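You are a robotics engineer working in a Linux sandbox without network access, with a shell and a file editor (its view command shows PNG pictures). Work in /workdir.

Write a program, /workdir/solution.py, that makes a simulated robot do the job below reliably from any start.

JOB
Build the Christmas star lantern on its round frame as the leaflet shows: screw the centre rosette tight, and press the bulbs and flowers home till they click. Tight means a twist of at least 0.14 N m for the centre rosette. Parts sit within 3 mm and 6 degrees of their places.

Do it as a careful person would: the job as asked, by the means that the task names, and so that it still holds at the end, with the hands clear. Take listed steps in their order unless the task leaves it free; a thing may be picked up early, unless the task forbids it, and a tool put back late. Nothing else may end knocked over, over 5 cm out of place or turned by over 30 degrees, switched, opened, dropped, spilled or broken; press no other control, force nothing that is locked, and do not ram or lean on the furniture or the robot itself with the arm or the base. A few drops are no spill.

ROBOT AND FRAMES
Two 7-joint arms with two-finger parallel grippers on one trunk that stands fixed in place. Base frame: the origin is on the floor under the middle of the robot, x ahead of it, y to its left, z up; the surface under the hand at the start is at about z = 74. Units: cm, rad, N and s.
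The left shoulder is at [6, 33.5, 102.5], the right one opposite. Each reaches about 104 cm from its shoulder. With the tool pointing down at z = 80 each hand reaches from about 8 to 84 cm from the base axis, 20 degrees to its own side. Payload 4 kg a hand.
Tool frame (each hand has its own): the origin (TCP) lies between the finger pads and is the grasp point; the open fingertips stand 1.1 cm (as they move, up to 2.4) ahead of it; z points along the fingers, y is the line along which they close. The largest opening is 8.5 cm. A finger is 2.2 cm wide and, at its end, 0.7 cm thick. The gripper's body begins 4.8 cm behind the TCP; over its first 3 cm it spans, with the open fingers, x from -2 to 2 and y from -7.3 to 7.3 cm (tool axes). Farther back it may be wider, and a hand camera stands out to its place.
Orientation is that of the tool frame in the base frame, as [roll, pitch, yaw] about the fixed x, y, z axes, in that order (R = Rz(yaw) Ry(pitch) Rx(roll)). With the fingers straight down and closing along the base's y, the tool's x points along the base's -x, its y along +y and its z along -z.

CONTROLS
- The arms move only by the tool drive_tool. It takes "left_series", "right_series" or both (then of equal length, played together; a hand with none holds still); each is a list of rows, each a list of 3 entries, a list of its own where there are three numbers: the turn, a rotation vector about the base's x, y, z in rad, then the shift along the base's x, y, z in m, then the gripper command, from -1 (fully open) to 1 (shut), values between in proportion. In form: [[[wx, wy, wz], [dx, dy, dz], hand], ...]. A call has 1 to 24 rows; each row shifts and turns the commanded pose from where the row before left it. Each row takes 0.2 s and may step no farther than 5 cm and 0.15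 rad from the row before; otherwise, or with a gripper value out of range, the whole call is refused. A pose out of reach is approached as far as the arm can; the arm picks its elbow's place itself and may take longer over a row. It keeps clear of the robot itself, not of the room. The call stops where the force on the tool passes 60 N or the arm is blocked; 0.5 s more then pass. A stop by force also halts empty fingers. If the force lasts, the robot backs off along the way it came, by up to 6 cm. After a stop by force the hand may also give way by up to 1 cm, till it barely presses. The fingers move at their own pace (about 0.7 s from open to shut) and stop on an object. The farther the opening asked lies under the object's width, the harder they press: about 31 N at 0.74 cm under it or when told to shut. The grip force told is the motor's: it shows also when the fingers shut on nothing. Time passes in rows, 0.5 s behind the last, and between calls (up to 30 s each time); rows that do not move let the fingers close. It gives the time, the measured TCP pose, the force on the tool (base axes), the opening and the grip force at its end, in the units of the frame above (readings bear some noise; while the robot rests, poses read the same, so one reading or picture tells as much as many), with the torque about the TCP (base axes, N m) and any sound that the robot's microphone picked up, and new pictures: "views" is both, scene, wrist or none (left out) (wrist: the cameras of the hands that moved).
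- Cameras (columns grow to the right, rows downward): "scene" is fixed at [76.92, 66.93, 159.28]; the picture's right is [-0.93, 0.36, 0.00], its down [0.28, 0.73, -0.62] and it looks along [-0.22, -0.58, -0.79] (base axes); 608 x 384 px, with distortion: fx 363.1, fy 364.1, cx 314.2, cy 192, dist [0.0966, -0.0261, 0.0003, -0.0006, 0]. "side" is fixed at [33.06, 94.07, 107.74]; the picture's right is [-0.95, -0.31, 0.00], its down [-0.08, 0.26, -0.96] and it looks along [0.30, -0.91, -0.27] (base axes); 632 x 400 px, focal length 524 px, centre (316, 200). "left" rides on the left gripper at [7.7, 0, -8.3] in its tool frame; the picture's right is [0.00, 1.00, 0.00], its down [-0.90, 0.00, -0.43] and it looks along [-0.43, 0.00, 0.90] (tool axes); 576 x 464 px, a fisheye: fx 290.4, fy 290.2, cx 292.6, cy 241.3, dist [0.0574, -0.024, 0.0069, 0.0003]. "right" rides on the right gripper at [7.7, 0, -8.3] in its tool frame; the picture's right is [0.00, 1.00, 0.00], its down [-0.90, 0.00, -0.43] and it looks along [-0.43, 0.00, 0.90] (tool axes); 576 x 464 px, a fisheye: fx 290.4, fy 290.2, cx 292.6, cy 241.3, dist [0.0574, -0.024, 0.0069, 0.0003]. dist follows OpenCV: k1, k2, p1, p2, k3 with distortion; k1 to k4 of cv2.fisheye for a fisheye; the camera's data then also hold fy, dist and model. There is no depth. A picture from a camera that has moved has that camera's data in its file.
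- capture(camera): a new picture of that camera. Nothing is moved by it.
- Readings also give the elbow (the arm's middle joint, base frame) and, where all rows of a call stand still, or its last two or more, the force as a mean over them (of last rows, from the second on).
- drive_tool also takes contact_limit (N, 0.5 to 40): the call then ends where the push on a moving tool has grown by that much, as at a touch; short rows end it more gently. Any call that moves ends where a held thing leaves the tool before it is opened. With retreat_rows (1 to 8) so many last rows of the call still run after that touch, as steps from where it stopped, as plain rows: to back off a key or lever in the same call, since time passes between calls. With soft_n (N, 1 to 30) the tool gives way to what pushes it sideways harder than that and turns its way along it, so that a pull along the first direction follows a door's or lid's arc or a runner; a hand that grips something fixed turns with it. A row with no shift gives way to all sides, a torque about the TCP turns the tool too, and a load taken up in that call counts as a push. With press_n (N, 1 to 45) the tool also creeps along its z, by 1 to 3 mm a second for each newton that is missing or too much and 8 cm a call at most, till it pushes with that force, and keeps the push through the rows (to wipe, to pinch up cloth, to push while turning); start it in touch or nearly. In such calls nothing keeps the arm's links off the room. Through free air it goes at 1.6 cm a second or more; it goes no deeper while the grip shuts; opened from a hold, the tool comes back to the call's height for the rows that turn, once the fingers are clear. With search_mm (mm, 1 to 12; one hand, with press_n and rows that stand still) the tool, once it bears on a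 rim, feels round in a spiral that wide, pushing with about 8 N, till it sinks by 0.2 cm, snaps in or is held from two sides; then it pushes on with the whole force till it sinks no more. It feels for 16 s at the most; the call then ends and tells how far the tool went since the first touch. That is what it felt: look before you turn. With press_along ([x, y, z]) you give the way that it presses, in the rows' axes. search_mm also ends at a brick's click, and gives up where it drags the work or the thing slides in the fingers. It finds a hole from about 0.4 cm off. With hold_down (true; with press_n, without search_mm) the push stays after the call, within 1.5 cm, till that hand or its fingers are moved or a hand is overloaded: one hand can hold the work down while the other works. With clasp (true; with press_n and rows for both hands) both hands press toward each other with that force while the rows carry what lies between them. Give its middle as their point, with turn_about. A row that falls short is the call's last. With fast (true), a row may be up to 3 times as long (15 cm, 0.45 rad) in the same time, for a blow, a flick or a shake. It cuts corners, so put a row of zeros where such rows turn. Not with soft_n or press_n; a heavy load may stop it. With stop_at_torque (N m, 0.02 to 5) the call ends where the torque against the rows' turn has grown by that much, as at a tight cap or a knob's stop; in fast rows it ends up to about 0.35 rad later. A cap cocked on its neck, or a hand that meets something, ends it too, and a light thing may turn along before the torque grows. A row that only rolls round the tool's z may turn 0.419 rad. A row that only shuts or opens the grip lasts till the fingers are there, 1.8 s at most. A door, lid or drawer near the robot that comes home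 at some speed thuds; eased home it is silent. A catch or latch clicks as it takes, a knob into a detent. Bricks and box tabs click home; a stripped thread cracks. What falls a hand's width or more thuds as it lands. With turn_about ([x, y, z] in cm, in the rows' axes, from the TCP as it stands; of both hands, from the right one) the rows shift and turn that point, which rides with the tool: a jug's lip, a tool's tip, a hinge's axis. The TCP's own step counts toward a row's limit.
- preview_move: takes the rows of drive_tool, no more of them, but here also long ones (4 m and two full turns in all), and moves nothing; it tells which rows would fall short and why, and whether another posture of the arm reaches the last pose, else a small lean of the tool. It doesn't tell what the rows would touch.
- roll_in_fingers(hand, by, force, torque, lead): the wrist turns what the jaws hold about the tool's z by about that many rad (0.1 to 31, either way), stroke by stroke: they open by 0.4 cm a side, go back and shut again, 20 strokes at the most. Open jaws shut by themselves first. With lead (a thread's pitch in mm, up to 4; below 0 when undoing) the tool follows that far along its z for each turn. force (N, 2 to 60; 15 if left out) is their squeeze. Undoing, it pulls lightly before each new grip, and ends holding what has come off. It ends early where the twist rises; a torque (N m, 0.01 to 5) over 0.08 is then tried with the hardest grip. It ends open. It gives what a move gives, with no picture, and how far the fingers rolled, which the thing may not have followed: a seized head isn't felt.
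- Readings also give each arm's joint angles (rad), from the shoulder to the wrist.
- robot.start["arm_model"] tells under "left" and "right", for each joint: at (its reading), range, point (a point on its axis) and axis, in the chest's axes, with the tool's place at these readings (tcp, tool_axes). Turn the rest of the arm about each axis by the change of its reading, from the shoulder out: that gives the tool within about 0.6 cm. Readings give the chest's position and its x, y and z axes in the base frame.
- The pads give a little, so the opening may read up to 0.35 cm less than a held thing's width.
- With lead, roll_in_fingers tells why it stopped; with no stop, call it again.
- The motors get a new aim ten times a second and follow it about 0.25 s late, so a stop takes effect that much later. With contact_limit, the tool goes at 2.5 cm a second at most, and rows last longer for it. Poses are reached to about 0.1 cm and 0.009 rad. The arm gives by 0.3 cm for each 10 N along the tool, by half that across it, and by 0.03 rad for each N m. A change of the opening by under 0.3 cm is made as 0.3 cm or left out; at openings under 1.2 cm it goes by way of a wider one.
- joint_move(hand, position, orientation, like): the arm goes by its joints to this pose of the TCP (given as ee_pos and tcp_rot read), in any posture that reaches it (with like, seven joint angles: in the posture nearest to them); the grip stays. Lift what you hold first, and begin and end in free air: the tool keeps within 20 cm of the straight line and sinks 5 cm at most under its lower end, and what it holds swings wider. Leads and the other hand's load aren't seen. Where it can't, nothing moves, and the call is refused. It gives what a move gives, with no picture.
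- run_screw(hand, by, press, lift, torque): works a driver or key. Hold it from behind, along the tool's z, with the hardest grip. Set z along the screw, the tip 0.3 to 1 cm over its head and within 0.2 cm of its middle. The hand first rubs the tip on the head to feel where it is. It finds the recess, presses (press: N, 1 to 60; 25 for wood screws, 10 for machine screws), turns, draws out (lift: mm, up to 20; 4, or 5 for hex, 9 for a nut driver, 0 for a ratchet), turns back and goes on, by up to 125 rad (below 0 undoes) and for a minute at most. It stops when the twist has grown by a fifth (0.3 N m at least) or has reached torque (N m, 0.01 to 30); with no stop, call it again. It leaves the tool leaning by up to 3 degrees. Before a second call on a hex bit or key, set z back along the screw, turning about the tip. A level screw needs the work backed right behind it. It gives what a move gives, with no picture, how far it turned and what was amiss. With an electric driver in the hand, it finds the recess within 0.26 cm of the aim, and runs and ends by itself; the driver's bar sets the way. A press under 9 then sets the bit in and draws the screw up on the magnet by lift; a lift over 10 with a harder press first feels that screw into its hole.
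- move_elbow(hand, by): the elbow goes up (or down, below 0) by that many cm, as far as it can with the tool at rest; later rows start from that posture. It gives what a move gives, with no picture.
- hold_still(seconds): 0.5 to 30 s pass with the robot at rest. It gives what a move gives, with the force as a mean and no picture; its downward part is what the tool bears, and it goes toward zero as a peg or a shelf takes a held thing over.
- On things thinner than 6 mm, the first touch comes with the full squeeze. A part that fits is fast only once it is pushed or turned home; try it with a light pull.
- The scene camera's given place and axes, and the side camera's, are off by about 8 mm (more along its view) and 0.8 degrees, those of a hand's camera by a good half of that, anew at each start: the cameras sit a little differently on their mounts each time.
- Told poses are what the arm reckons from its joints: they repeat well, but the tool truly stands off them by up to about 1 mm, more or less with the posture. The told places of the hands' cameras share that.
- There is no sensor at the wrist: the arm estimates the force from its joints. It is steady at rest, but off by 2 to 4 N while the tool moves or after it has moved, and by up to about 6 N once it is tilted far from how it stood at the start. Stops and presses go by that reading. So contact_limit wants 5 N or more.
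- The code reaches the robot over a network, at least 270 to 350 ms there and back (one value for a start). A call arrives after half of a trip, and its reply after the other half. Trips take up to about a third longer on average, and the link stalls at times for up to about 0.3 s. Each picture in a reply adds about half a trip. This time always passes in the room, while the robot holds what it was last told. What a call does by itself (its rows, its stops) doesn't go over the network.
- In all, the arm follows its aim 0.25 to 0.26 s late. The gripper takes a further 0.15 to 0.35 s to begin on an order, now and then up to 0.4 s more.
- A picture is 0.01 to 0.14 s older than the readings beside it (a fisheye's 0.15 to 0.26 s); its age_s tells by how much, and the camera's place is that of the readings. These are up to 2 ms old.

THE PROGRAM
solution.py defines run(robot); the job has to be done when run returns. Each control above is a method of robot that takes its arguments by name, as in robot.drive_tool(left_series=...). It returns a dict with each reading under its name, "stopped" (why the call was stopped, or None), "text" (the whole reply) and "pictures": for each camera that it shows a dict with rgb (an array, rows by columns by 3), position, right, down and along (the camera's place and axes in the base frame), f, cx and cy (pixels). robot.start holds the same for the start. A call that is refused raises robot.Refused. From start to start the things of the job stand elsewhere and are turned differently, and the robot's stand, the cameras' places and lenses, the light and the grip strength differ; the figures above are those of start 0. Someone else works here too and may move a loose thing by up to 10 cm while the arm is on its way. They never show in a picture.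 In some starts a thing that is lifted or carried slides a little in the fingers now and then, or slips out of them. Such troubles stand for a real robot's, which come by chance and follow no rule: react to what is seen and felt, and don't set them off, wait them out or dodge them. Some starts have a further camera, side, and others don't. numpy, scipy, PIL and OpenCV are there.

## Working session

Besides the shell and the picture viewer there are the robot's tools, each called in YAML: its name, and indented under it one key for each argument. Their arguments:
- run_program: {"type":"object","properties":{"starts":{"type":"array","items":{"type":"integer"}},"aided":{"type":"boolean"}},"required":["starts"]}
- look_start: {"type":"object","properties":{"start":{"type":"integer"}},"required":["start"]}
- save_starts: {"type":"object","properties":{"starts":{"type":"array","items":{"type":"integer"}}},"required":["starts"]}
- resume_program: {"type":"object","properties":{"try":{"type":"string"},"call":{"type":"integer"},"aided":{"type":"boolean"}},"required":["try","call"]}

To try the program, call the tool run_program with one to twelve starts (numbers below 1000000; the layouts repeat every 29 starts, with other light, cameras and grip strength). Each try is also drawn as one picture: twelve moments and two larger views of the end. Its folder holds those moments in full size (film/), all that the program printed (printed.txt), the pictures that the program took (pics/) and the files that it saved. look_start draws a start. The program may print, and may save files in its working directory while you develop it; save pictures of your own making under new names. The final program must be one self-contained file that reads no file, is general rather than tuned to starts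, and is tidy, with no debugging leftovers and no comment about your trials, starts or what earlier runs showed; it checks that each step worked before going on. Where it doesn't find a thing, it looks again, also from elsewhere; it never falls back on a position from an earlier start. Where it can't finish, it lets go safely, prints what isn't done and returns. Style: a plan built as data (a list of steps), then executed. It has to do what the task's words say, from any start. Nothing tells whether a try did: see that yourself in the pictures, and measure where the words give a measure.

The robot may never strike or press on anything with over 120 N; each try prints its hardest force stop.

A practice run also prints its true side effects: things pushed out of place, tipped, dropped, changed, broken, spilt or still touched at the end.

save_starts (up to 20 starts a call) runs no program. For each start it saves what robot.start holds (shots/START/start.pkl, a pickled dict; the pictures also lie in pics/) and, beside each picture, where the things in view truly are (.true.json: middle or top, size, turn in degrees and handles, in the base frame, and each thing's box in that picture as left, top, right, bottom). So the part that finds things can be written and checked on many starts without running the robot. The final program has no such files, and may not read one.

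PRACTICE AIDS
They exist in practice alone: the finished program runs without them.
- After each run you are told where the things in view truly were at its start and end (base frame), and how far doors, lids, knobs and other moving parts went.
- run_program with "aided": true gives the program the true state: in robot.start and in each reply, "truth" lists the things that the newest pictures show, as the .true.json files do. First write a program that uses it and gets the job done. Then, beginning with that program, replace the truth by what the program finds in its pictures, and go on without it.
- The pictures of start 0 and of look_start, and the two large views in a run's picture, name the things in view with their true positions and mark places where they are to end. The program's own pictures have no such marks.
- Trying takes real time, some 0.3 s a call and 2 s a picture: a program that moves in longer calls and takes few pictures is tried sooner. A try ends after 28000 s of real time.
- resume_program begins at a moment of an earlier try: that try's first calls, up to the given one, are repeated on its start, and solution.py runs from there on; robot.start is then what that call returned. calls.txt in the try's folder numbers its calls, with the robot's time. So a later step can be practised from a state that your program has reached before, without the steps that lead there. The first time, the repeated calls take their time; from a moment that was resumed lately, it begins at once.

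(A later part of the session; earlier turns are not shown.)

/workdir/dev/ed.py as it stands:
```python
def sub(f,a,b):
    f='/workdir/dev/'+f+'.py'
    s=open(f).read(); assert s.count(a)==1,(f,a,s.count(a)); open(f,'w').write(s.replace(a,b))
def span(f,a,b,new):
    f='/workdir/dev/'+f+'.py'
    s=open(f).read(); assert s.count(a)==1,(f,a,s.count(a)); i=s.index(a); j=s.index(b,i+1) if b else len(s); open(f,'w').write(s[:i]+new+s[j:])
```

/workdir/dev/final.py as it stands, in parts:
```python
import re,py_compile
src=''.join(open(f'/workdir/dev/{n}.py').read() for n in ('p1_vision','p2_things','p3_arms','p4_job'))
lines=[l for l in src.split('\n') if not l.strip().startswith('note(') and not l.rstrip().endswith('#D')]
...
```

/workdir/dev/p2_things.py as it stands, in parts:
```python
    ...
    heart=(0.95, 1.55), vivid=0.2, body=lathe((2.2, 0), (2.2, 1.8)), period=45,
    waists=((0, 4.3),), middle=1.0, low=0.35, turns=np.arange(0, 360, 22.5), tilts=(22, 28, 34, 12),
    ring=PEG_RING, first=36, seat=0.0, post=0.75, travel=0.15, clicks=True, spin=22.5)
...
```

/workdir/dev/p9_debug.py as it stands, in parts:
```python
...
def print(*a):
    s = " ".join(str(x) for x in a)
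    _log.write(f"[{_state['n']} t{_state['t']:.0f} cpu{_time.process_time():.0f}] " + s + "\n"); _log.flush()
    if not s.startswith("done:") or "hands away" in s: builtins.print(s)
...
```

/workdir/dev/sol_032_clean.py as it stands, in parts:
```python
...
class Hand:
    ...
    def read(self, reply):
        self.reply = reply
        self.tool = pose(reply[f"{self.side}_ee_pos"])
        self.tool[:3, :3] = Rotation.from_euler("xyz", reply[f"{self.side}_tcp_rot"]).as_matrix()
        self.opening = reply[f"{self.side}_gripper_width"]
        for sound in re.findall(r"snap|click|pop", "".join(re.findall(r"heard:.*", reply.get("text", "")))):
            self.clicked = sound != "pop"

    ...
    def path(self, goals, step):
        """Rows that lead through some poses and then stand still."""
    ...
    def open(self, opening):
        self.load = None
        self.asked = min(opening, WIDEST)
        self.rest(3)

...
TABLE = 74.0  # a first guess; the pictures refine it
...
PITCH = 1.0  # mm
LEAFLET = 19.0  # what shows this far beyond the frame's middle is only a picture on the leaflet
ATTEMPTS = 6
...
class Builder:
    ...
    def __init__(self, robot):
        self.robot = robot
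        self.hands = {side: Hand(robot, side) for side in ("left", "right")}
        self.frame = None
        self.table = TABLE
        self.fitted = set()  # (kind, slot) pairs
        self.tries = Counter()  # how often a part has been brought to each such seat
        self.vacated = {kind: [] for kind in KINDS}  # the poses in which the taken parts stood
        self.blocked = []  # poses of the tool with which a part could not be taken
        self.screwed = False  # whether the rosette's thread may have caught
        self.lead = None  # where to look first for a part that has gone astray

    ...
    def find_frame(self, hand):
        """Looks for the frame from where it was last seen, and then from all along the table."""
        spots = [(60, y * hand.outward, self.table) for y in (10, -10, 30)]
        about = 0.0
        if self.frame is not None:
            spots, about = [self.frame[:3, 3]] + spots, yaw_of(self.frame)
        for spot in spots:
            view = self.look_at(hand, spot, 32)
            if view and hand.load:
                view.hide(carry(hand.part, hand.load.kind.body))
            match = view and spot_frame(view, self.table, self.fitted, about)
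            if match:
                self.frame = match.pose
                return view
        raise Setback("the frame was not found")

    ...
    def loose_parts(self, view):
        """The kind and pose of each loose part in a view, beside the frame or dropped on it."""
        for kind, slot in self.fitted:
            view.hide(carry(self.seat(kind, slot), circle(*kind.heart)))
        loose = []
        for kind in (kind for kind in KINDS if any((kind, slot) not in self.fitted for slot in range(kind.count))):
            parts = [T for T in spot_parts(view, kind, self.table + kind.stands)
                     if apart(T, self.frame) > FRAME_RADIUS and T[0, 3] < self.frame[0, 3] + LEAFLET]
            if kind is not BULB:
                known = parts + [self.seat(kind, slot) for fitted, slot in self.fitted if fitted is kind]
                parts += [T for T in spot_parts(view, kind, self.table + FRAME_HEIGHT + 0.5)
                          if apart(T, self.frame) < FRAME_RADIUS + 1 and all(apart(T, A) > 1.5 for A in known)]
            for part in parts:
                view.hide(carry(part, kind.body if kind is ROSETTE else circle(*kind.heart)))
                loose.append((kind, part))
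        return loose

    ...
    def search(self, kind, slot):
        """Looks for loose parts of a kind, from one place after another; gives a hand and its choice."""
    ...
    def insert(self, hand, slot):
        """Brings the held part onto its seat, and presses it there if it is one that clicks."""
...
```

run_program:
  starts: [224,225,226,227,228,1001,1002,1003,1004,1005,1006,1007]

```text
start 224: the program ran to its end; ended at 902 s after 477 calls; force stops 0; side effects: none; picture: runs/037_start224/film.png
truly, at the start (base frame, cm): round lantern frame middle [59.5, -5.6, 76.1], turned -90.0 degrees; star point middle [52.6, 33.2, 75.4], turned -91.0 degrees; star point middle [52.8, 24.8, 75.4], turned -88.0 degrees; star point middle [53.1, 16.3, 75.4], turned -85.0 degrees; star point middle [66.4, 29.5, 75.4], turned 89.0 degrees; star point middle [66.6, 20.9, 75.4], turned 92.0 degrees; lantern bulb middle [71.6, -30.0, 77.0], turned -98.0 degrees; shell flower middle [52.7, -28.2, 75.5], turned -98.0 degrees; lantern bulb middle [71.0, -34.4, 77.0], turned -98.0 degrees; shell flower middle [51.5, -36.1, 75.5], turned -98.0 degrees; lantern bulb middle [70.3, -38.9, 77.0], turned -98.0 degrees; shell flower middle [50.4, -44.1, 75.5], turned -98.0 degrees; lantern bulb middle [69.7, -43.3, 77.0], turned -98.0 degrees; shell flower middle [62.1, -29.6, 75.5], turned -98.0 degrees; lantern bulb middle [69.0, -47.8, 77.0], turned -98.0 degrees; shell flower middle [60.9, -37.5, 75.5], turned -98.0 degrees
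truly, at the end (base frame, cm): round lantern frame middle [59.5, -5.6, 76.1], turned -90.0 degrees; star point middle [66.3, -5.6, 76.2], turned -90.0 degrees; star point middle [52.3, -10.1, 76.2], turned 126.0 degrees; star point middle [61.0, -12.9, 76.2], turned -162.0 degrees; star point middle [61.0, 1.8, 76.2], turned -19.0 degrees; star point middle [52.3, -1.0, 76.2], turned 54.0 degrees; lantern bulb middle [60.6, -11.8, 78.2], turned -82.0 degrees; shell flower middle [47.8, -5.6, 76.3], turned -90.0 degrees; lantern bulb middle [53.2, -9.4, 78.2], turned -78.0 degrees; shell flower middle [55.2, -15.8, 76.3], turned -134.0 degrees; lantern bulb middle [53.2, -1.7, 78.2], turned -60.0 degrees; shell flower middle [67.3, -11.9, 76.3], turned -87.0 degrees; lantern bulb middle [60.6, 0.7, 78.2], turned -56.0 degrees; shell flower middle [67.3, 0.8, 76.3], turned -86.0 degrees; lantern bulb middle [65.2, -5.6, 78.2], turned -70.0 degrees; shell flower middle [55.2, 4.7, 76.3], turned -45.0 degrees
lay star point 4: the star point is not between the fingers
done: take the hands away

start 225: the program ran to its end; ended at 916 s after 474 calls; force stops 0; side effects: none; picture: runs/037_start225/film.png
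truly, at the start (base frame, cm): round lantern frame middle [65.5, 5.5, 76.1], turned -90.0 degrees; star point middle [59.8, 45.6, 75.4], turned -95.0 degrees; star point middle [59.5, 37.2, 75.4], turned -92.0 degrees; star point middle [59.2, 28.7, 75.4], turned -89.0 degrees; star point middle [73.3, 41.0, 75.4], turned 85.0 degrees; star point middle [73.0, 32.3, 75.4], turned 88.0 degrees; lantern bulb middle [75.7, -20.0, 77.0], turned -95.0 degrees; shell flower middle [56.7, -19.2, 75.5], turned -95.0 degrees; lantern bulb middle [75.3, -24.5, 77.0], turned -95.0 degrees; shell flower middle [55.9, -27.1, 75.5], turned -95.0 degrees; lantern bulb middle [74.8, -28.9, 77.0], turned -95.0 degrees; shell flower middle [55.1, -35.1, 75.5], turned -95.0 degrees; lantern bulb middle [74.4, -33.4, 77.0], turned -95.0 degrees; shell flower middle [66.1, -20.1, 75.5], turned -95.0 degrees; lantern bulb middle [74.0, -37.9, 77.0], turned -95.0 degrees; shell flower middle [65.4, -28.0, 75.5], turned -95.0 degrees
truly, at the end (base frame, cm): round lantern frame middle [65.5, 5.5, 76.1], turned -90.0 degrees; star point middle [66.9, -1.8, 76.2], turned -162.0 degrees; star point middle [58.3, 1.0, 76.2], turned 126.0 degrees; star point middle [72.3, 5.5, 76.2], turned -90.0 degrees; star point middle [58.3, 10.1, 76.2], turned 54.0 degrees; star point middle [67.0, 12.9, 76.2], turned -18.0 degrees; lantern bulb middle [66.6, -0.8, 78.2], turned -77.0 degrees; shell flower middle [53.8, 5.5, 76.3], turned -45.0 degrees; lantern bulb middle [59.2, 1.6, 78.2], turned -61.0 degrees; shell flower middle [61.2, -4.8, 76.3], turned -85.0 degrees; lantern bulb middle [59.2, 9.4, 78.2], turned -58.0 degrees; shell flower middle [73.3, -0.8, 76.3], turned -48.0 degrees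; lantern bulb middle [71.2, 5.5, 78.2], turned -67.0 degrees; shell flower middle [73.3, 11.9, 76.3], turned -45.0 degrees; lantern bulb middle [66.6, 11.8, 78.2], turned -54.0 degrees; shell flower middle [61.2, 15.8, 76.3], turned -45.0 degrees
done: take the hands away

start 226: the program ran to its end; ended at 933 s after 501 calls; force stops 0; side effects: none; picture: runs/037_start226/film.png
truly, at the start (base frame, cm): round lantern frame middle [65.0, 15.1, 76.1], turned -91.0 degrees; star point middle [58.1, 56.4, 75.4], turned -87.0 degrees; star point middle [59.0, 48.0, 75.4], turned -84.0 degrees; star point middle [59.9, 39.7, 75.4], turned -81.0 degrees; star point middle [72.2, 53.8, 75.4], turned 93.0 degrees; star point middle [73.1, 45.2, 75.4], turned 96.0 degrees; lantern bulb middle [76.1, -8.2, 77.0], turned -92.0 degrees; shell flower middle [57.0, -8.6, 75.5], turned -92.0 degrees; lantern bulb middle [75.9, -12.7, 77.0], turned -92.0 degrees; shell flower middle [56.8, -16.6, 75.5], turned -92.0 degrees; lantern bulb middle [75.8, -17.2, 77.0], turned -92.0 degrees; shell flower middle [56.5, -24.6, 75.5], turned -92.0 degrees; lantern bulb middle [75.6, -21.7, 77.0], turned -92.0 degrees; shell flower middle [66.5, -8.9, 75.5], turned -92.0 degrees; lantern bulb middle [75.5, -26.2, 77.0], turned -92.0 degrees; shell flower middle [66.3, -16.9, 75.5], turned -92.0 degrees
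truly, at the end (base frame, cm): round lantern frame middle [64.9, 15.0, 76.1], turned -91.0 degrees; star point middle [66.2, 7.6, 76.2], turned -163.0 degrees; star point middle [66.6, 22.3, 76.2], turned -19.0 degrees; star point middle [71.8, 14.9, 76.2], turned -91.0 degrees; star point middle [57.7, 10.6, 76.2], turned 125.0 degrees; star point middle [57.9, 19.7, 76.2], turned 52.0 degrees; lantern bulb middle [65.9, 8.7, 78.2], turned -75.0 degrees; shell flower middle [53.2, 15.3, 76.3], turned -91.0 degrees; lantern bulb middle [58.6, 11.3, 78.2], turned -72.0 degrees; shell flower middle [60.4, 4.8, 76.3], turned -47.0 degrees; lantern bulb middle [58.8, 19.0, 78.2], turned -53.0 degrees; shell flower middle [72.6, 8.5, 76.3], turned -46.0 degrees; lantern bulb middle [66.2, 21.3, 78.2], turned -63.0 degrees; shell flower middle [72.9, 21.2, 76.3], turned 44.0 degrees; lantern bulb middle [70.6, 14.9, 78.2], turned -55.0 degrees; shell flower middle [60.9, 25.4, 76.3], turned -47.0 degrees
lay star point 5: the star point is no longer where it was seen
press flower 1 home: the flower slipped from the fingers
done: take the hands away

start 227: the program ran to its end; ended at 900 s after 468 calls; force stops 0; side effects: none; picture: runs/037_start227/film.png
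truly, at the start (base frame, cm): round lantern frame middle [65.2, 4.3, 76.1], turned -92.0 degrees; star point middle [59.3, 45.8, 75.4], turned -91.0 degrees; star point middle [59.6, 37.4, 75.4], turned -88.0 degrees; star point middle [59.9, 28.9, 75.4], turned -85.0 degrees; star point middle [73.2, 42.2, 75.4], turned 89.0 degrees; star point middle [73.4, 33.5, 75.4], turned 92.0 degrees; lantern bulb middle [75.2, -19.8, 77.0], turned -93.0 degrees; shell flower middle [56.2, -19.9, 75.5], turned -93.0 degrees; lantern bulb middle [75.0, -24.3, 77.0], turned -93.0 degrees; shell flower middle [55.8, -27.8, 75.5], turned -93.0 degrees; lantern bulb middle [74.7, -28.8, 77.0], turned -93.0 degrees; shell flower middle [55.4, -35.8, 75.5], turned -93.0 degrees; lantern bulb middle [74.5, -33.3, 77.0], turned -93.0 degrees; shell flower middle [65.6, -20.3, 75.5], turned -93.0 degrees; lantern bulb middle [74.3, -37.8, 77.0], turned -93.0 degrees; shell flower middle [65.2, -28.3, 75.5], turned -93.0 degrees
truly, at the end (base frame, cm): round lantern frame middle [65.2, 4.2, 76.1], turned -92.0 degrees; star point middle [66.5, -3.1, 76.2], turned -164.0 degrees; star point middle [72.0, 4.0, 76.2], turned -91.0 degrees; star point middle [57.8, -0.1, 76.2], turned 124.0 degrees; star point middle [58.1, 9.0, 76.2], turned 52.0 degrees; star point middle [66.8, 11.6, 76.2], turned -20.0 degrees; lantern bulb middle [66.2, -2.1, 78.2], turned -76.0 degrees; shell flower middle [53.5, 4.6, 76.3], turned -47.0 degrees; lantern bulb middle [58.8, 0.5, 78.2], turned -73.0 degrees; shell flower middle [60.7, -5.9, 76.3], turned -47.0 degrees; lantern bulb middle [59.1, 8.3, 78.2], turned -57.0 degrees; shell flower middle [72.8, -2.3, 76.3], turned -47.0 degrees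; lantern bulb middle [70.9, 4.1, 78.2], turned -65.0 degrees; shell flower middle [61.3, 14.6, 76.3], turned -47.0 degrees; lantern bulb middle [66.5, 10.5, 78.2], turned -53.0 degrees; shell flower middle [73.2, 10.4, 76.3], turned -47.0 degrees
done: take the hands away

start 228: the program ran to its end; ended at 893 s after 472 calls; force stops 0; side effects: none; picture: runs/037_start228/film.png
truly, at the start (base frame, cm): round lantern frame middle [59.3, 9.9, 76.1], turned -92.0 degrees; star point middle [52.5, 50.8, 75.4], turned -88.0 degrees; star point middle [53.2, 42.4, 75.4], turned -85.0 degrees; star point middle [53.9, 34.0, 75.4], turned -82.0 degrees; star point middle [66.5, 47.9, 75.4], turned 92.0 degrees; star point middle [67.2, 39.3, 75.4], turned 95.0 degrees; lantern bulb middle [69.9, -14.1, 77.0], turned -96.0 degrees; shell flower middle [50.9, -13.2, 75.5], turned -96.0 degrees; lantern bulb middle [69.4, -18.5, 77.0], turned -96.0 degrees; shell flower middle [50.1, -21.1, 75.5], turned -96.0 degrees; lantern bulb middle [69.0, -23.0, 77.0], turned -96.0 degrees; shell flower middle [49.3, -29.1, 75.5], turned -96.0 degrees; lantern bulb middle [68.6, -27.5, 77.0], turned -96.0 degrees; shell flower middle [60.3, -14.1, 75.5], turned -96.0 degrees; lantern bulb middle [68.1, -32.0, 77.0], turned -96.0 degrees; shell flower middle [59.5, -22.1, 75.5], turned -96.0 degrees
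truly, at the end (base frame, cm): round lantern frame middle [59.3, 9.9, 76.1], turned -92.0 degrees; star point middle [60.5, 2.5, 76.2], turned -164.0 degrees; star point middle [66.1, 9.6, 76.2], turned -92.0 degrees; star point middle [61.0, 17.2, 76.2], turned -20.0 degrees; star point middle [51.9, 5.6, 76.2], turned 124.0 degrees; star point middle [52.3, 14.7, 76.2], turned 52.0 degrees; lantern bulb middle [60.1, 3.6, 78.2], turned -80.0 degrees; shell flower middle [47.6, 10.4, 76.3], turned -47.0 degrees; lantern bulb middle [52.9, 6.3, 78.2], turned -77.0 degrees; shell flower middle [54.6, -0.2, 76.3], turned -92.0 degrees; lantern bulb middle [53.2, 14.0, 78.2], turned -51.0 degrees; shell flower middle [66.8, 3.2, 76.3], turned -48.0 degrees; lantern bulb middle [60.6, 16.1, 78.2], turned -57.0 degrees; shell flower middle [67.3, 15.9, 76.3], turned -92.0 degrees; lantern bulb middle [64.9, 9.7, 78.2], turned -58.0 degrees; shell flower middle [55.4, 20.3, 76.3], turned -47.0 degrees
done: take the hands away

start 1001: the program ran to its end; ended at 979 s after 515 calls; force stops 0; side effects: none; picture: runs/037_start1001/film.png
truly, at the start (base frame, cm): round lantern frame middle [70.8, 5.5, 76.1], turned -90.0 degrees; star point middle [63.9, 45.4, 75.4], turned -90.0 degrees; star point middle [64.3, 37.0, 75.4], turned -87.0 degrees; star point middle [64.7, 28.6, 75.4], turned -84.0 degrees; star point middle [77.8, 42.0, 75.4], turned 90.0 degrees; star point middle [78.2, 33.4, 75.4], turned 93.0 degrees; lantern bulb middle [79.3, -18.3, 77.0], turned -97.0 degrees; shell flower middle [60.4, -17.1, 75.5], turned -97.0 degrees; lantern bulb middle [78.8, -22.7, 77.0], turned -97.0 degrees; shell flower middle [59.4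, -25.1, 75.5], turned -97.0 degrees; lantern bulb middle [78.3, -27.2, 77.0], turned -97.0 degrees; shell flower middle [58.5, -33.0, 75.5], turned -97.0 degrees; lantern bulb middle [77.8, -31.7, 77.0], turned -97.0 degrees; shell flower middle [69.8, -18.2, 75.5], turned -97.0 degrees; lantern bulb middle [77.3, -36.2, 77.0], turned -97.0 degrees; shell flower middle [68.9, -26.1, 75.5], turned -97.0 degrees
truly, at the end (base frame, cm): round lantern frame middle [70.7, 5.5, 76.1], turned -90.0 degrees; star point middle [72.3, -1.9, 76.2], turned -163.0 degrees; star point middle [77.5, 5.4, 76.2], turned -90.0 degrees; star point middle [72.2, 12.8, 76.2], turned -18.0 degrees; star point middle [63.6, 0.9, 76.2], turned 126.0 degrees; star point middle [63.5, 10.0, 76.2], turned 54.0 degrees; lantern bulb middle [71.9, -0.8, 78.2], turned -78.0 degrees; shell flower middle [59.0, 5.4, 76.3], turned -83.0 degrees; lantern bulb middle [64.5, 1.6, 78.2], turned -75.0 degrees; shell flower middle [66.5, -4.8, 76.3], turned -85.0 degrees; lantern bulb middle [64.5, 9.3, 78.2], turned -61.0 degrees; shell flower middle [78.6, -0.9, 76.3], turned -84.0 degrees; lantern bulb middle [76.4, 5.5, 78.2], turned -69.0 degrees; shell flower middle [78.5, 11.8, 76.3], turned -84.0 degrees; lantern bulb middle [71.8, 11.7, 78.2], turned -57.0 degrees; shell flower middle [66.5, 15.7, 76.3], turned -45.0 degrees
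lay star point 3: the star point slipped from the fingers
done: take the hands away

start 1002: the program ran to its end; ended at 1004 s after 525 calls; force stops 0; side effects: none; picture: runs/037_start1002/film.png
truly, at the start (base frame, cm): round lantern frame middle [64.5, -0.3, 76.1], turned -87.0 degrees; star point middle [57.9, 41.4, 75.4], turned -86.0 degrees; star point middle [58.9, 33.0, 75.4], turned -83.0 degrees; star point middle [60.0, 24.6, 75.4], turned -80.0 degrees; star point middle [72.0, 39.0, 75.4], turned 94.0 degrees; star point middle [73.1, 30.4, 75.4], turned 97.0 degrees; lantern bulb middle [74.9, -23.9, 77.0], turned -89.0 degrees; shell flower middle [55.9, -25.3, 75.5], turned -89.0 degrees; lantern bulb middle [75.0, -28.4, 77.0], turned -89.0 degrees; shell flower middle [56.1, -33.3, 75.5], turned -89.0 degrees; lantern bulb middle [75.1, -32.9, 77.0], turned -89.0 degrees; shell flower middle [56.3, -41.3, 75.5], turned -89.0 degrees; lantern bulb middle [75.2, -37.4, 77.0], turned -89.0 degrees; shell flower middle [65.4, -25.1, 75.5], turned -89.0 degrees; lantern bulb middle [75.3, -41.9, 77.0], turned -89.0 degrees; shell flower middle [65.6, -33.1, 75.5], turned -89.0 degrees
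truly, at the end (base frame, cm): round lantern frame middle [60.3, 4.0, 76.1], turned -87.0 degrees; star point middle [67.2, 4.2, 76.2], turned -87.0 degrees; star point middle [53.4, -0.9, 76.2], turned 128.0 degrees; star point middle [62.1, -3.3, 76.2], turned -160.0 degrees; star point middle [61.5, 11.4, 76.2], turned -15.0 degrees; star point middle [52.9, 8.2, 76.2], turned 57.0 degrees; lantern bulb middle [61.7, -2.3, 78.2], turned -69.0 degrees; shell flower middle [48.6, 3.4, 76.3], turned -43.0 degrees; lantern bulb middle [54.3, -0.2, 78.2], turned -50.0 degrees; shell flower middle [68.4, -2.0, 76.3], turned -84.0 degrees; lantern bulb middle [66.0, 4.2, 78.2], turned -56.0 degrees; shell flower middle [56.5, -6.5, 76.3], turned -47.0 degrees; lantern bulb middle [61.2, 10.3, 78.2], turned -45.0 degrees; shell flower middle [55.6, 14.0, 76.3], turned -42.0 degrees; lantern bulb middle [53.9, 7.6, 78.2], turned -41.0 degrees; shell flower middle [67.9, 10.6, 76.3], turned -42.0 degrees
set the left camera: the frame was not seen well enough
lay star point 1: the star point slipped from the fingers
done: take the hands away

start 1003: the program ran to its end; ended at 897 s after 475 calls; force stops 0; side effects: none; picture: runs/037_start1003/film.png
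truly, at the start (base frame, cm): round lantern frame middle [64.6, -5.2, 76.1], turned -91.0 degrees; star point middle [57.3, 34.8, 75.4], turned -92.0 degrees; star point middle [57.4, 26.4, 75.4], turned -89.0 degrees; star point middle [57.5, 17.9, 75.4], turned -86.0 degrees; star point middle [71.0, 30.9, 75.4], turned 88.0 degrees; star point middle [71.1, 22.2, 75.4], turned 91.0 degrees; lantern bulb middle [74.5, -28.2, 77.0], turned -91.0 degrees; shell flower middle [55.5, -29.0, 75.5], turned -91.0 degrees; lantern bulb middle [74.5, -32.7, 77.0], turned -91.0 degrees; shell flower middle [55.4, -37.0, 75.5], turned -91.0 degrees; lantern bulb middle [74.4, -37.2, 77.0], turned -91.0 degrees; shell flower middle [55.4, -45.0, 75.5], turned -91.0 degrees; lantern bulb middle [74.4, -41.7, 77.0], turned -91.0 degrees; shell flower middle [65.0, -29.1, 75.5], turned -91.0 degrees; lantern bulb middle [74.4, -46.2, 77.0], turned -91.0 degrees; shell flower middle [64.9, -37.1, 75.5], turned -91.0 degrees
truly, at the end (base frame, cm): round lantern frame middle [64.4, -5.4, 76.1], turned -91.0 degrees; star point middle [71.3, -5.5, 76.2], turned -91.0 degrees; star point middle [57.2, -9.7, 76.2], turned 125.0 degrees; star point middle [65.8, -12.8, 76.2], turned -164.0 degrees; star point middle [66.1, 2.0, 76.2], turned -19.0 degrees; star point middle [57.4, -0.7, 76.2], turned 52.0 degrees; lantern bulb middle [58.3, -1.3, 78.2], turned -53.0 degrees; shell flower middle [59.9, -15.5, 76.3], turned -47.0 degrees; lantern bulb middle [70.1, -5.5, 78.2], turned -61.0 degrees; shell flower middle [72.1, -11.9, 76.3], turned -91.0 degrees; lantern bulb middle [65.7, 0.9, 78.2], turned -65.0 degrees; shell flower middle [52.7, -5.1, 76.3], turned -47.0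 degrees; lantern bulb middle [58.1, -9.1, 78.2], turned -71.0 degrees; shell flower middle [72.4, 0.8, 76.3], turned -47.0 degrees; lantern bulb middle [65.4, -11.7, 78.2], turned -59.0 degrees; shell flower middle [60.4, 5.0, 76.3], turned -47.0 degrees
press flower 1 home: the flower is no longer where it was seen
done: take the hands away

start 1004: the program ran to its end; ended at 896 s after 473 calls; force stops 0; side effects: none; picture: runs/037_start1004/film.png
truly, at the start (base frame, cm): round lantern frame middle [65.4, 10.4, 76.1], turned -87.0 degrees; star point middle [60.3, 50.1, 75.4], turned -94.0 degrees; star point middle [60.1, 41.7, 75.4], turned -91.0 degrees; star point middle [60.0, 33.3, 75.4], turned -88.0 degrees; star point middle [73.9, 45.8, 75.4], turned 86.0 degrees; star point middle [73.8, 37.1, 75.4], turned 89.0 degrees; lantern bulb middle [72.9, -11.6, 77.0], turned -88.0 degrees; shell flower middle [54.0, -13.2, 75.5], turned -88.0 degrees; lantern bulb middle [73.1, -16.1, 77.0], turned -88.0 degrees; shell flower middle [54.2, -21.2, 75.5], turned -88.0 degrees; lantern bulb middle [73.2, -20.6, 77.0], turned -88.0 degrees; shell flower middle [54.5, -29.2, 75.5], turned -88.0 degrees; lantern bulb middle [73.4, -25.1, 77.0], turned -88.0 degrees; shell flower middle [63.5, -12.9, 75.5], turned -88.0 degrees; lantern bulb middle [73.5, -29.6, 77.0], turned -88.0 degrees; shell flower middle [63.7, -20.9, 75.5], turned -88.0 degrees
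truly, at the end (base frame, cm): round lantern frame middle [65.4, 10.4, 76.1], turned -87.0 degrees; star point middle [67.3, 3.2, 76.2], turned -159.0 degrees; star point middle [66.5, 17.8, 76.2], turned -15.0 degrees; star point middle [72.2, 10.8, 76.2], turned -87.0 degrees; star point middle [58.4, 5.5, 76.2], turned 129.0 degrees; star point middle [58.1, 14.6, 76.2], turned 57.0 degrees; lantern bulb middle [66.8, 4.2, 78.2], turned -67.0 degrees; shell flower middle [53.7, 9.9, 76.3], turned -43.0 degrees; lantern bulb middle [59.4, 6.3, 78.2], turned -65.0 degrees; shell flower middle [61.7, 0.0, 76.3], turned -45.0 degrees; lantern bulb middle [59.0, 14.0, 78.2], turned -61.0 degrees; shell flower middle [73.5, 4.5, 76.3], turned -45.0 degrees; lantern bulb middle [66.2, 16.8, 78.2], turned -43.0 degrees; shell flower middle [72.9, 17.2, 76.3], turned -42.0 degrees; lantern bulb middle [71.1, 10.7, 78.2], turned -56.0 degrees; shell flower middle [60.6, 20.5, 76.3], turned -42.0 degrees
done: take the hands away

start 1005: the program ran to its end; ended at 944 s after 492 calls; force stops 0; side effects: none; picture: runs/037_start1005/film.png
truly, at the start (base frame, cm): round lantern frame middle [64.8, 15.3, 76.1], turned -88.0 degrees; star point middle [59.0, 56.1, 75.4], turned -98.0 degrees; star point middle [58.3, 47.7, 75.4], turned -95.0 degrees; star point middle [57.4, 39.3, 75.4], turned -92.0 degrees; star point middle [72.3, 50.7, 75.4], turned 82.0 degrees; star point middle [71.5, 42.1, 75.4], turned 85.0 degrees; lantern bulb middle [75.3, -7.3, 77.0], turned -91.0 degrees; shell flower middle [56.3, -7.9, 75.5], turned -91.0 degrees; lantern bulb middle [75.2, -11.8, 77.0], turned -91.0 degrees; shell flower middle [56.1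, -15.9, 75.5], turned -91.0 degrees; lantern bulb middle [75.1, -16.3, 77.0], turned -91.0 degrees; shell flower middle [56.0, -23.9, 75.5], turned -91.0 degrees; lantern bulb middle [75.1, -20.8, 77.0], turned -91.0 degrees; shell flower middle [65.8, -8.1, 75.5], turned -91.0 degrees; lantern bulb middle [75.0, -25.3, 77.0], turned -91.0 degrees; shell flower middle [65.6, -16.1, 75.5], turned -91.0 degrees
truly, at the end (base frame, cm): round lantern frame middle [58.8, 15.9, 76.1], turned -86.0 degrees; star point middle [60.8, 8.7, 76.2], turned -158.0 degrees; star point middle [59.7, 23.3, 76.2], turned -14.0 degrees; star point middle [65.6, 16.4, 76.2], turned -85.0 degrees; star point middle [51.9, 10.8, 76.2], turned 130.0 degrees; star point middle [51.3, 19.9, 76.2], turned 58.0 degrees; lantern bulb middle [60.4, 9.7, 78.2], turned -68.0 degrees; shell flower middle [47.1, 15.0, 76.3], turned -85.0 degrees; lantern bulb middle [52.8, 11.6, 78.2], turned -66.0 degrees; shell flower middle [55.3, 5.3, 76.3], turned -41.0 degrees; lantern bulb middle [52.3, 19.3, 78.2], turned -62.0 degrees; shell flower middle [67.1, 10.1, 76.3], turned -86.0 degrees; lantern bulb middle [59.4, 22.2, 78.2], turned -58.0 degrees; shell flower middle [66.1, 22.8, 76.3], turned -85.0 degrees; lantern bulb middle [64.5, 16.3, 78.2], turned -57.0 degrees; shell flower middle [53.8, 25.8, 76.3], turned -40.0 degrees
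set the left camera: the frame was not seen well enough
done: take the hands away

start 1006: the program ran to its end; ended at 919 s after 479 calls; force stops 0; side effects: none; picture: runs/037_start1006/film.png
truly, at the start (base frame, cm): round lantern frame middle [65.4, 6.3, 76.1], turned -91.0 degrees; star point middle [59.3, 47.2, 75.4], turned -98.0 degrees; star point middle [58.6, 38.7, 75.4], turned -95.0 degrees; star point middle [57.9, 30.3, 75.4], turned -92.0 degrees; star point middle [72.6, 42.0, 75.4], turned 82.0 degrees; star point middle [71.9, 33.4, 75.4], turned 85.0 degrees; lantern bulb middle [72.3, -17.5, 77.0], turned -91.0 degrees; shell flower middle [53.3, -18.2, 75.5], turned -91.0 degrees; lantern bulb middle [72.2, -22.0, 77.0], turned -91.0 degrees; shell flower middle [53.2, -26.2, 75.5], turned -91.0 degrees; lantern bulb middle [72.2, -26.5, 77.0], turned -91.0 degrees; shell flower middle [53.1, -34.2, 75.5], turned -91.0 degrees; lantern bulb middle [72.1, -31.0, 77.0], turned -91.0 degrees; shell flower middle [62.8, -18.3, 75.5], turned -91.0 degrees; lantern bulb middle [72.0, -35.5, 77.0], turned -91.0 degrees; shell flower middle [62.7, -26.3, 75.5], turned -91.0 degrees
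truly, at the end (base frame, cm): round lantern frame middle [65.3, 6.5, 76.1], turned -91.0 degrees; star point middle [66.8, -0.9, 76.2], turned -163.0 degrees; star point middle [66.9, 13.8, 76.2], turned -19.0 degrees; star point middle [72.1, 6.4, 76.2], turned -91.0 degrees; star point middle [58.1, 2.0, 76.2], turned 125.0 degrees; star point middle [58.2, 11.1, 76.2], turned 53.0 degrees; lantern bulb middle [66.4, 0.2, 78.2], turned -73.0 degrees; shell flower middle [73.1, 0.0, 76.3], turned -91.0 degrees; lantern bulb middle [59.0, 2.7, 78.2], turned -69.0 degrees; shell flower middle [53.6, 6.6, 76.3], turned -91.0 degrees; lantern bulb middle [59.1, 10.4, 78.2], turned -53.0 degrees; shell flower middle [60.9, -3.8, 76.3], turned -46.0 degrees; lantern bulb middle [66.5, 12.7, 78.2], turned -50.0 degrees; shell flower middle [73.2, 12.7, 76.3], turned -91.0 degrees; lantern bulb middle [71.0, 6.4, 78.2], turned -80.0 degrees; shell flower middle [61.2, 16.8, 76.3], turned -45.0 degrees
done: take the hands away

start 1007: the program ran to its end; ended at 877 s after 465 calls; force stops 0; side effects: none; picture: runs/037_start1007/film.png
truly, at the start (base frame, cm): round lantern frame middle [59.5, -5.6, 76.1], turned -90.0 degrees; star point middle [52.6, 33.2, 75.4], turned -91.0 degrees; star point middle [52.8, 24.8, 75.4], turned -88.0 degrees; star point middle [53.1, 16.4, 75.4], turned -85.0 degrees; star point middle [66.4, 29.6, 75.4], turned 89.0 degrees; star point middle [66.6, 20.9, 75.4], turned 92.0 degrees; lantern bulb middle [71.6, -30.0, 77.0], turned -98.0 degrees; shell flower middle [52.7, -28.2, 75.5], turned -98.0 degrees; lantern bulb middle [71.0, -34.4, 77.0], turned -98.0 degrees; shell flower middle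 [51.5, -36.1, 75.5], turned -98.0 degrees; lantern bulb middle [70.3, -38.9, 77.0], turned -98.0 degrees; shell flower middle [50.4, -44.0, 75.5], turned -98.0 degrees; lantern bulb middle [69.7, -43.3, 77.0], turned -98.0 degrees; shell flower middle [62.1, -29.6, 75.5], turned -98.0 degrees; lantern bulb middle [69.0, -47.8, 77.0], turned -98.0 degrees; shell flower middle [60.9, -37.5, 75.5], turned -98.0 degrees
truly, at the end (base frame, cm): round lantern frame middle [59.5, -5.6, 76.1], turned -90.0 degrees; star point middle [52.3, -10.1, 76.2], turned 126.0 degrees; star point middle [66.3, -5.6, 76.2], turned -90.0 degrees; star point middle [61.0, -12.9, 76.2], turned -162.0 degrees; star point middle [61.0, 1.8, 76.2], turned -18.0 degrees; star point middle [52.3, -1.0, 76.2], turned 54.0 degrees; lantern bulb middle [53.2, -1.7, 78.2], turned -60.0 degrees; shell flower middle [47.7, -5.6, 76.3], turned -91.0 degrees; lantern bulb middle [60.6, 0.7, 78.2], turned -55.0 degrees; shell flower middle [67.3, -12.0, 76.3], turned -45.0 degrees; lantern bulb middle [53.2, -9.5, 78.2], turned -62.0 degrees; shell flower middle [55.2, -15.8, 76.3], turned -45.0 degrees; lantern bulb middle [60.6, -11.9, 78.2], turned -65.0 degrees; shell flower middle [67.3, 0.7, 76.3], turned -90.0 degrees; lantern bulb middle [65.1, -5.6, 78.2], turned -53.0 degrees; shell flower middle [55.2, 4.7, 76.3], turned -45.0 degrees
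done: take the hands away
```

```bash
cd /workdir; cat > dev/t_spin.py <<'E'
import re,glob,sys
import numpy as np
rows=[]
for d in sorted(sum((glob.glob('/workdir/runs/'+a) for a in sys.argv[1:]),[])):
    L=open(d+'/log.txt').read().split('\n')
    cur=None
    for l in L:
        m=re.search(r'\] shut .* y(\S+) l\S+ opening=(\S+) width=(\S+).*tilt=\[ *(\S+) +(\S+)',l)
        if m: cur=dict(d=d[-9:],w=float(m[3]),op=float(m[2]),rel=(float(m[4])-float(m[1])+11)%45-11,tilt=float(m[5]),p=[])
        if not cur or cur['w']!=4.3: continue
        m=re.search(r'\] (felt|pressed|searched) .* y(\S+) l(\S+) gap=(\S+) .* w(\S+) ',l)
        if m: cur['p'].append((m[1][0],float(m[2]),float(m[3]),float(m[4]),float(m[5])))
        m=re.search(r'\] sits .* y(\S+) l',l)
        if m and cur['p']:
            cur['e']=(float(m[1])-cur['p'][-1][1]+22.5)%45-22.5; rows.append(cur); cur=None
for r in rows:
    if abs(r['e'])>3: print(r['d'],f"e={r['e']:.1f} rel={r['rel']:.0f} tilt={r['tilt']:.0f} op={r['op']}",[(p[0],p[3],p[4]) for p in r['p']])
e=np.array([r['e'] for r in rows]); rel=np.array([r['rel'] for r in rows]); op=np.array([r['op'] for r in rows]); 
for s,name in ((abs(rel)<5,'tip'),(abs(rel)>=5,'notch')): print(name,s.sum(),'mean',e[s].mean().round(2),'sd',e[s].std().round(2),'max',abs(e[s]).max().round(1),'opening',np.unique(op[s],return_counts=True))
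E
python dev/t_spin.py '033*' '034*' '037*'
```

```text
Traceback (most recent call last):
  File "/workdir/dev/t_spin.py", line 12, in <module>
    if m: cur['p'].append((m[1][0],float(m[2]),float(m[3]),float(m[4]),float(m[5])))
                                                                       ~~~~~^^^^^^
ValueError: could not convert string to float: 'as'
```

```bash
cd /workdir; sed -i 's/gap=(\\S+) .\* w(\\S+) /gap=(\\S+) .*?\\] w([0-9.]+) /' dev/t_spin.py; python dev/t_spin.py '033*' '034*' '037*'
```

```text
_start200 e=6.0 rel=0 tilt=22 op=4.24 [('f', 0.16, 4.24), ('p', -0.0, 4.2), ('p', -0.47, 4.12)]
_start200 e=4.7 rel=-0 tilt=22 op=4.2 [('f', 0.14, 4.2), ('p', -0.12, 4.16), ('p', -0.24, 4.16)]
_start204 e=-3.7 rel=-0 tilt=28 op=4.24 [('f', 0.18, 4.24), ('p', 0.16, 4.24), ('p', -0.32, 4.2)]
_start204 e=-3.7 rel=0 tilt=22 op=4.24 [('f', 0.14, 4.24), ('p', 0.12, 4.24), ('p', -0.42, 4.2)]
_start204 e=-4.2 rel=23 tilt=22 op=4.28 [('f', 0.17, 4.2), ('p', 0.03, 4.16), ('p', -0.29, 4.16)]
_start205 e=3.9 rel=0 tilt=22 op=4.23 [('f', 0.14, 4.23), ('p', 0.09, 4.2), ('p', -0.51, 4.17)]
_start205 e=4.4 rel=0 tilt=22 op=4.23 [('f', 0.14, 4.23), ('p', 0.08, 4.2), ('p', -0.45, 4.17)]
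_start205 e=-3.3 rel=0 tilt=22 op=4.23 [('f', 0.19, 4.23), ('p', 0.15, 4.23), ('p', -0.5, 4.2)]
_start206 e=3.7 rel=0 tilt=22 op=4.22 [('f', 0.11, 4.22), ('p', 0.07, 4.22), ('p', -0.44, 4.19)]
_start206 e=3.7 rel=0 tilt=22 op=4.22 [('f', 0.19, 4.22), ('p', 0.13, 4.22), ('p', -0.42, 4.19)]
_start207 e=5.6 rel=0 tilt=22 op=4.26 [('f', 0.14, 4.26), ('p', 0.12, 4.26), ('p', -0.35, 4.14)]
_start208 e=4.1 rel=-0 tilt=22 op=4.23 [('f', 0.12, 4.23), ('p', 0.08, 4.23), ('p', -0.47, 4.2)]
_start208 e=4.4 rel=0 tilt=22 op=4.23 [('f', 0.13, 4.23), ('p', 0.06, 4.23), ('p', -0.48, 4.17)]
_start213 e=4.0 rel=0 tilt=22 op=4.22 [('f', 0.17, 4.22), ('p', 0.13, 4.22), ('p', -0.46, 4.16)]
_start213 e=-3.1 rel=0 tilt=22 op=4.22 [('f', 0.16, 4.22), ('p', 0.13, 4.22), ('p', -0.4, 4.19)]
_start218 e=-3.2 rel=0 tilt=34 op=4.2 [('f', 0.19, 4.2), ('p', 0.16, 4.2), ('p', -0.36, 4.2)]
_start218 e=5.5 rel=-0 tilt=22 op=4.23 [('f', 0.12, 4.23), ('p', 0.08, 4.23), ('p', -0.48, 4.17)]
_start219 e=5.0 rel=0 tilt=22 op=4.25 [('f', 0.17, 4.25), ('p', 0.13, 4.25), ('p', -0.42, 4.16)]
_start219 e=4.0 rel=0 tilt=22 op=4.25 [('f', 0.11, 4.25), ('p', 0.08, 4.25), ('p', -0.42, 4.16)]
_start220 e=3.3 rel=22 tilt=22 op=4.29 [('f', 0.22, 4.29), ('p', 0.19, 4.29), ('p', 0.07, 4.29)]
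_start220 e=8.2 rel=22 tilt=22 op=4.29 [('f', 0.31, 4.24), ('p', 0.09, 4.24)]
_start220 e=-5.7 rel=0 tilt=22 op=4.24 [('f', 0.17, 4.24), ('p', 0.08, 4.24), ('p', -0.5, 4.16)]
_start221 e=-5.2 rel=-0 tilt=22 op=4.2 [('f', 0.22, 4.2), ('p', 0.18, 4.2), ('p', -0.24, 4.16)]
start1001 e=5.8 rel=-0 tilt=28 op=4.24 [('f', 0.17, 4.24), ('p', 0.14, 4.2), ('p', -0.32, 4.12)]
start1001 e=6.3 rel=-0 tilt=22 op=4.24 [('f', 0.14, 4.24), ('p', -0.02, 4.2), ('p', -0.35, 4.12)]
start1001 e=4.5 rel=0 tilt=22 op=4.2 [('f', 0.16, 4.2), ('p', -0.05, 4.16), ('p', -0.17, 4.16)]
start1001 e=5.7 rel=0 tilt=22 op=4.24 [('f', 0.15, 4.24), ('p', 0.08, 4.24), ('p', -0.3, 4.16)]
start1002 e=-4.4 rel=0 tilt=22 op=4.22 [('f', 0.16, 4.22), ('p', 0.14, 4.22), ('p', -0.4, 4.19)]
start1002 e=4.2 rel=-0 tilt=22 op=4.22 [('f', 0.14, 4.22), ('p', 0.11, 4.22), ('p', -0.43, 4.16)]
start1004 e=-3.3 rel=0 tilt=22 op=4.25 [('f', 0.17, 4.25), ('p', 0.14, 4.25), ('p', -0.47, 4.2)]
_start224 e=4.3 rel=-0 tilt=22 op=4.23 [('f', 0.14, 4.23), ('p', 0.11, 4.23), ('p', -0.24, 4.2)]
_start224 e=3.7 rel=-0 tilt=22 op=4.23 [('f', 0.15, 4.23), ('p', 0.11, 4.23), ('p', -0.46, 4.17)]
_start225 e=5.6 rel=0 tilt=22 op=4.24 [('f', 0.15, 4.24), ('p', 0.12, 4.24), ('p', -0.4, 4.16)]
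tip 96 mean 0.59 sd 2.62 max 6.3 opening (array([4.2 , 4.22, 4.23, 4.24, 4.25, 4.26]), array([ 6, 10, 22, 31, 22,  5]))
notch 84 mean 0.08 sd 1.13 max 8.2 opening (array([4.1 , 4.11, 4.12, 4.13, 4.27, 4.28, 4.29]), array([ 3,  3, 18,  3,  4, 25, 28]))
```

```bash
cd /workdir; python - <<'E'
import sys; sys.path.insert(0,'dev')
from ed import *
sub('p2_things','turns=np.arange(0, 360, 22.5), tilts=(22, 28, 34, 12)','turns=np.arange(22.5, 360, 45), tilts=(22, 28, 34, 12)')
E
for f in $(grep -l slipped runs/*/log.txt); do d=$(dirname $f); n=$(grep -m1 slipped $f | sed -E 's/^\[([0-9]+).*/\1/'); echo "== $d $(grep -m1 slipped $f | cut -c1-70)"; grep -B2 -m1 slipped $f | head -2 | cut -c1-90; grep -E "^($((n-1))|$n) " $d/joints.txt | cut -c1-50; grep -A3 -m1 slipped $f | grep -m1 spotted | cut -c1-170; done
```

```text
== runs/015_start3 [69 t142 cpu5] lay star point 3: the star point slipped from the finge
  [68] shut [66.86 41.86 74.64] y-180.0 l0.0 opening=4.61 off=[-0.03 -0.02 -0.03 -0.09  0.
  [69] stopped stopped in row 3 (left hand): the held thing left the tool; the commanded p
68 drive l [65.31 41.86 77.44] [ 0 15  0] q[-12  4
69 drive l [65.28 41.87 82.82] [ 0 15  0] q[-13  4
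  [74] spotted [66.89 50.43 74.67] y176.7 l0.0 cost=0.14
== runs/024_start6 [66 t126 cpu8] lay star point 1: the star point slipped from the finge
  [66] heard heard: thud 
  [66] stopped stopped in row 5 (left hand): the held thing left the tool; the commanded p
66 drive l [59.42  0.64 84.07] [-2 16  0] q[ 42  4
  [71] spotted star p[69.27 28.77 74.64]l0 star p[55.76  1.98 76.2 ]l17 cost=[26.29  4.11] others=2.
== runs/025_start10 [101 t190 cpu15] lay star point 3: the star point slipped from the fin
  [98] shut [67.68 37.41 74.74] y-178.8 l0.0 opening=4.6 width=4.7 cost=0.05 off=[-0.03 -0
  [101] stopped stopped in row 1 (left hand): the held thing left the tool; the commanded 
101 drive l [65.87 37.19 82.97] [ 1 15  0] q[-6 42
  [106] spotted star p[67.54 45.96 74.74]l0 star p[67.73 37.41 74.74]l0 cost=[0.09 0.05] others=0.
== runs/033_start210 [63 t131 cpu16] lay star point 2: the star point slipped from the fing
  [62] shut [73.54 32.43 74.7 ] y179.9 l0.0 opening=4.51 width=4.7 cost=1.4 off=[0.02 0.  
  [63] stopped stopped in row 3 (left hand): the held thing left the tool; the commanded p
62 drive l [71.99 32.44 77.53] [ 0 15  0] q[ 1 53 
63 drive l [71.94 32.41 82.86] [ 0 15  0] q[ 1 49 
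  [68] spotted star p[57.9  28.41 75.17]l0 star p[73.65 40.99 74.7 ]l0 star p[73.55 32.38 74.7 ]l0 cost=[1.59 1.42 1.4 ] others=0.
== runs/034_start220 [167 t302 cpu35] set the rosette on its stud: the centre rosette slipp
  [166] shut [ 64.94 -45.01  74.76] y-0.3 l0.0 opening=5.15 width=5.3 cost=0.03 off=[0.05 
  [167] stopped stopped in row 3 (right hand): the held thing left the tool; the commanded
166 drive r [ 64.49 -44.84  77.49] [-18  20   0] q
167 drive r [ 64.47 -44.87  82.92] [-18  20   0] q
  [172] spotted centre[ 64.58 -45.    74.76]l0 cost=[0.02] others=10.
== runs/037_start1001 [90 t174 cpu23] lay star point 3: the star point slipped from the fing
  [87] shut [79.37 33.64 74.52] y-177.0 l0.0 opening=4.6 width=4.7 cost=0.04 off=[0.01 0.0
  [90] stopped stopped in row 1 (left hand): the held thing left the tool; the commanded p
90 drive l [77.69 33.37 82.68] [ 3 15  0] q[ 0 56 
  [95] spotted star p[79.01 42.17 74.52]l0 star p[79.3  33.74 74.52]l0 cost=[0.05 0.04] others=0.
== runs/037_start1002 [61 t133 cpu9] lay star point 1: the star point slipped from the finge
  [60] shut [56.81 41.36 74.65] y4.0 l0.0 opening=4.64 width=4.7 cost=0.16 off=[0.03 0.01 
  [61] stopped stopped in row 3 (left hand): the held thing left the tool; the commanded p
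60 drive l [57.47 41.41 77.48] [ 4 15  0] q[-12  4
61 drive l [57.44 41.41 82.86] [ 4 15  0] q[-12  3
  [66] spotted star p[56.49 41.36 75.03]l0 star p[73.87 30.9  75.08]l0 star p[72.89 39.24 75.  ]l0 star p[58.92 24.6  74.65]l0 star p[57.86 33.02 74.65]l0 cost=[0.16 6.59
== runs/037_start226 [225 t527 cpu46] press flower 1 home: the flower slipped from the fing
  [224] shut [66.41 -8.83 74.73] y20.1 l0.0 opening=4.25 width=4.3 cost=2.14 off=[-0.01  0
  [225] stopped stopped in row 3 (right hand): the held thing left the tool; the commanded
224 drive r [65.16 -8.75 77.6 ] [-2 34  0] q[ 47  
225 drive r [65.16 -8.83 82.98] [-2 34  0] q[ 47  
  [230] spotted flower[ 66.17 -16.84  74.73]l0 flower[ 56.74 -16.46  74.73]l0 flower[67.21 -8.08 74.73]l0 flower[57.05 -8.52 74.73]l0 cost=[2.24 2.96 2.19 2.59] others=5.
```

```bash
cd /workdir; for d in 031_start47 033_start200 034_start219 037_start1002 037_start1005 033_start204; do echo "== $d"; grep -E "\] frame |calibrate|not seen|not where" runs/$d/log.txt | head -4 | cut -c1-70; done; cat dev/data.py | head -30
```

```text
== 031_start47
  [3] frame [64.48 10.2  75.28] y2.5 l0.0 support=0.99
[11 t34 cpu1] set the left camera: the frame was not seen well enough
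  [14] frame [57.63  9.79 75.43] y3.3 l0.0 support=0.96
  [22] calibrate [57.7   9.86 75.52] y3.3 l0.0 mount=[-0.14  0.14 -0.1
== 033_start200
  [3] frame [64.13  6.33 75.05] y-3.3 l0.0 support=0.97
[11 t34 cpu2] set the left camera: the frame was not seen well enough
  [14] frame [59.52  3.67 75.08] y-2.5 l0.0 support=0.95
  [22] calibrate [59.48  3.6  75.53] y-2.5 l0.0 mount=[-0.32  0.14 -0.
== 034_start219
  [3] frame [63.6  -0.34 76.35] y2.7 l0.0 support=0.99
[11 t34 cpu1] set the left camera: the frame was not seen well enough
  [14] frame [58.01  1.78 76.26] y1.0 l0.0 support=0.96
  [22] calibrate [57.87  1.82 75.52] y1.0 l0.0 mount=[ 0.35 -0.05  0.6
== 037_start1002
  [3] frame [64.1  -0.21 73.7 ] y2.5 l0.0 support=0.94
[18 t43 cpu1] set the left camera: the frame was not seen well enough
  [22] frame [60.06  4.01 73.84] y2.5 l0.0 support=0.92
  [34] calibrate [59.51  4.06 75.49] y2.6 l0.0 mount=[-0.    0.44 -1.6
== 037_start1005
  [3] frame [63.85 15.44 74.88] y1.5 l0.0 support=0.97
[11 t34 cpu1] set the left camera: the frame was not seen well enough
  [14] frame [57.9  16.02 74.88] y4.1 l0.0 support=0.94
  [22] calibrate [57.9 15.9 75.5] y4.5 l0.0 mount=[-0.16 -0.02 -0.69 -
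== 033_start204
  [3] frame [64.48 11.25 75.46] y-2.9 l0.0 support=0.99
  [11] calibrate [64.07 11.13 75.48] y-3.1 l0.0 mount=[ 0.44  0.27  0.
  [15] frame [64.17 10.33 75.31] y-3.2 l0.0 support=0.98
  [23] calibrate [64.02 11.1  75.47] y-2.9 l0.0 mount=[-0.6  -0.1  -0.
import pickle,glob,sys,numpy as np
sys.path.insert(0,'/workdir/dev')
from cam import load
def records(pattern):
    for d in sorted(glob.glob('/workdir/runs/'+pattern)):
        if not glob.glob(d+'/meta.pkl'): continue
        m=pickle.load(open(d+'/meta.pkl','rb'))
        fs=[f for f in sorted(glob.glob(d+'/pics/*.png'),key=lambda f:int(f.split('/')[-1].split('_')[0])) if not f.split('/')[-1].startswith('000_')]
        assert len(fs)==len(m),(d,len(fs),len(m))
        for r,f in zip(m,fs):
            r['file']=f; r['run']=d.split('/')[-1]
            yield r
```

```bash
cd /workdir; python - <<'E'
import sys; sys.path.insert(0,'dev')
from ed import *
sub('p4_job','''LEAFLET = 19.0  # what shows this far beyond the frame's middle is only a picture on the leaflet''','''LEAFLET = 19.0  # how far behind the frame's middle the leaflet stands''')
sub('p4_job','''        self.table = TABLE
''','''        self.table = TABLE
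        self.back = 0.0  # what shows beyond this x is only a picture on the leaflet
''')
sub('p4_job','''                self.frame = match.pose
''','''                self.frame = match.pose
                self.back = max(self.back, self.frame[0, 3] + LEAFLET)
''')
sub('p4_job','''T[0, 3] < self.frame[0, 3] + LEAFLET]''','''T[0, 3] < self.back]''')
E
cat dev/t_last.py | head -30
```

```text
import sys; sys.path.insert(0,'dev')
from crops import *
from collections import defaultdict
S=defaultdict(list)
for r,k,T,s in logged('026*','last'):
    m=fit([view(r)], k.patches, T, [1, 1, 0, 0, 0, 3], 0.8); S[k.name].append((m.support,m.seen,apart(m.pose,T)))
for k,x in S.items(): x=np.array(x); print(k,len(x),x.min(0).round(2),np.percentile(x,5,axis=0).round(2),x.max(0).round(2))
```

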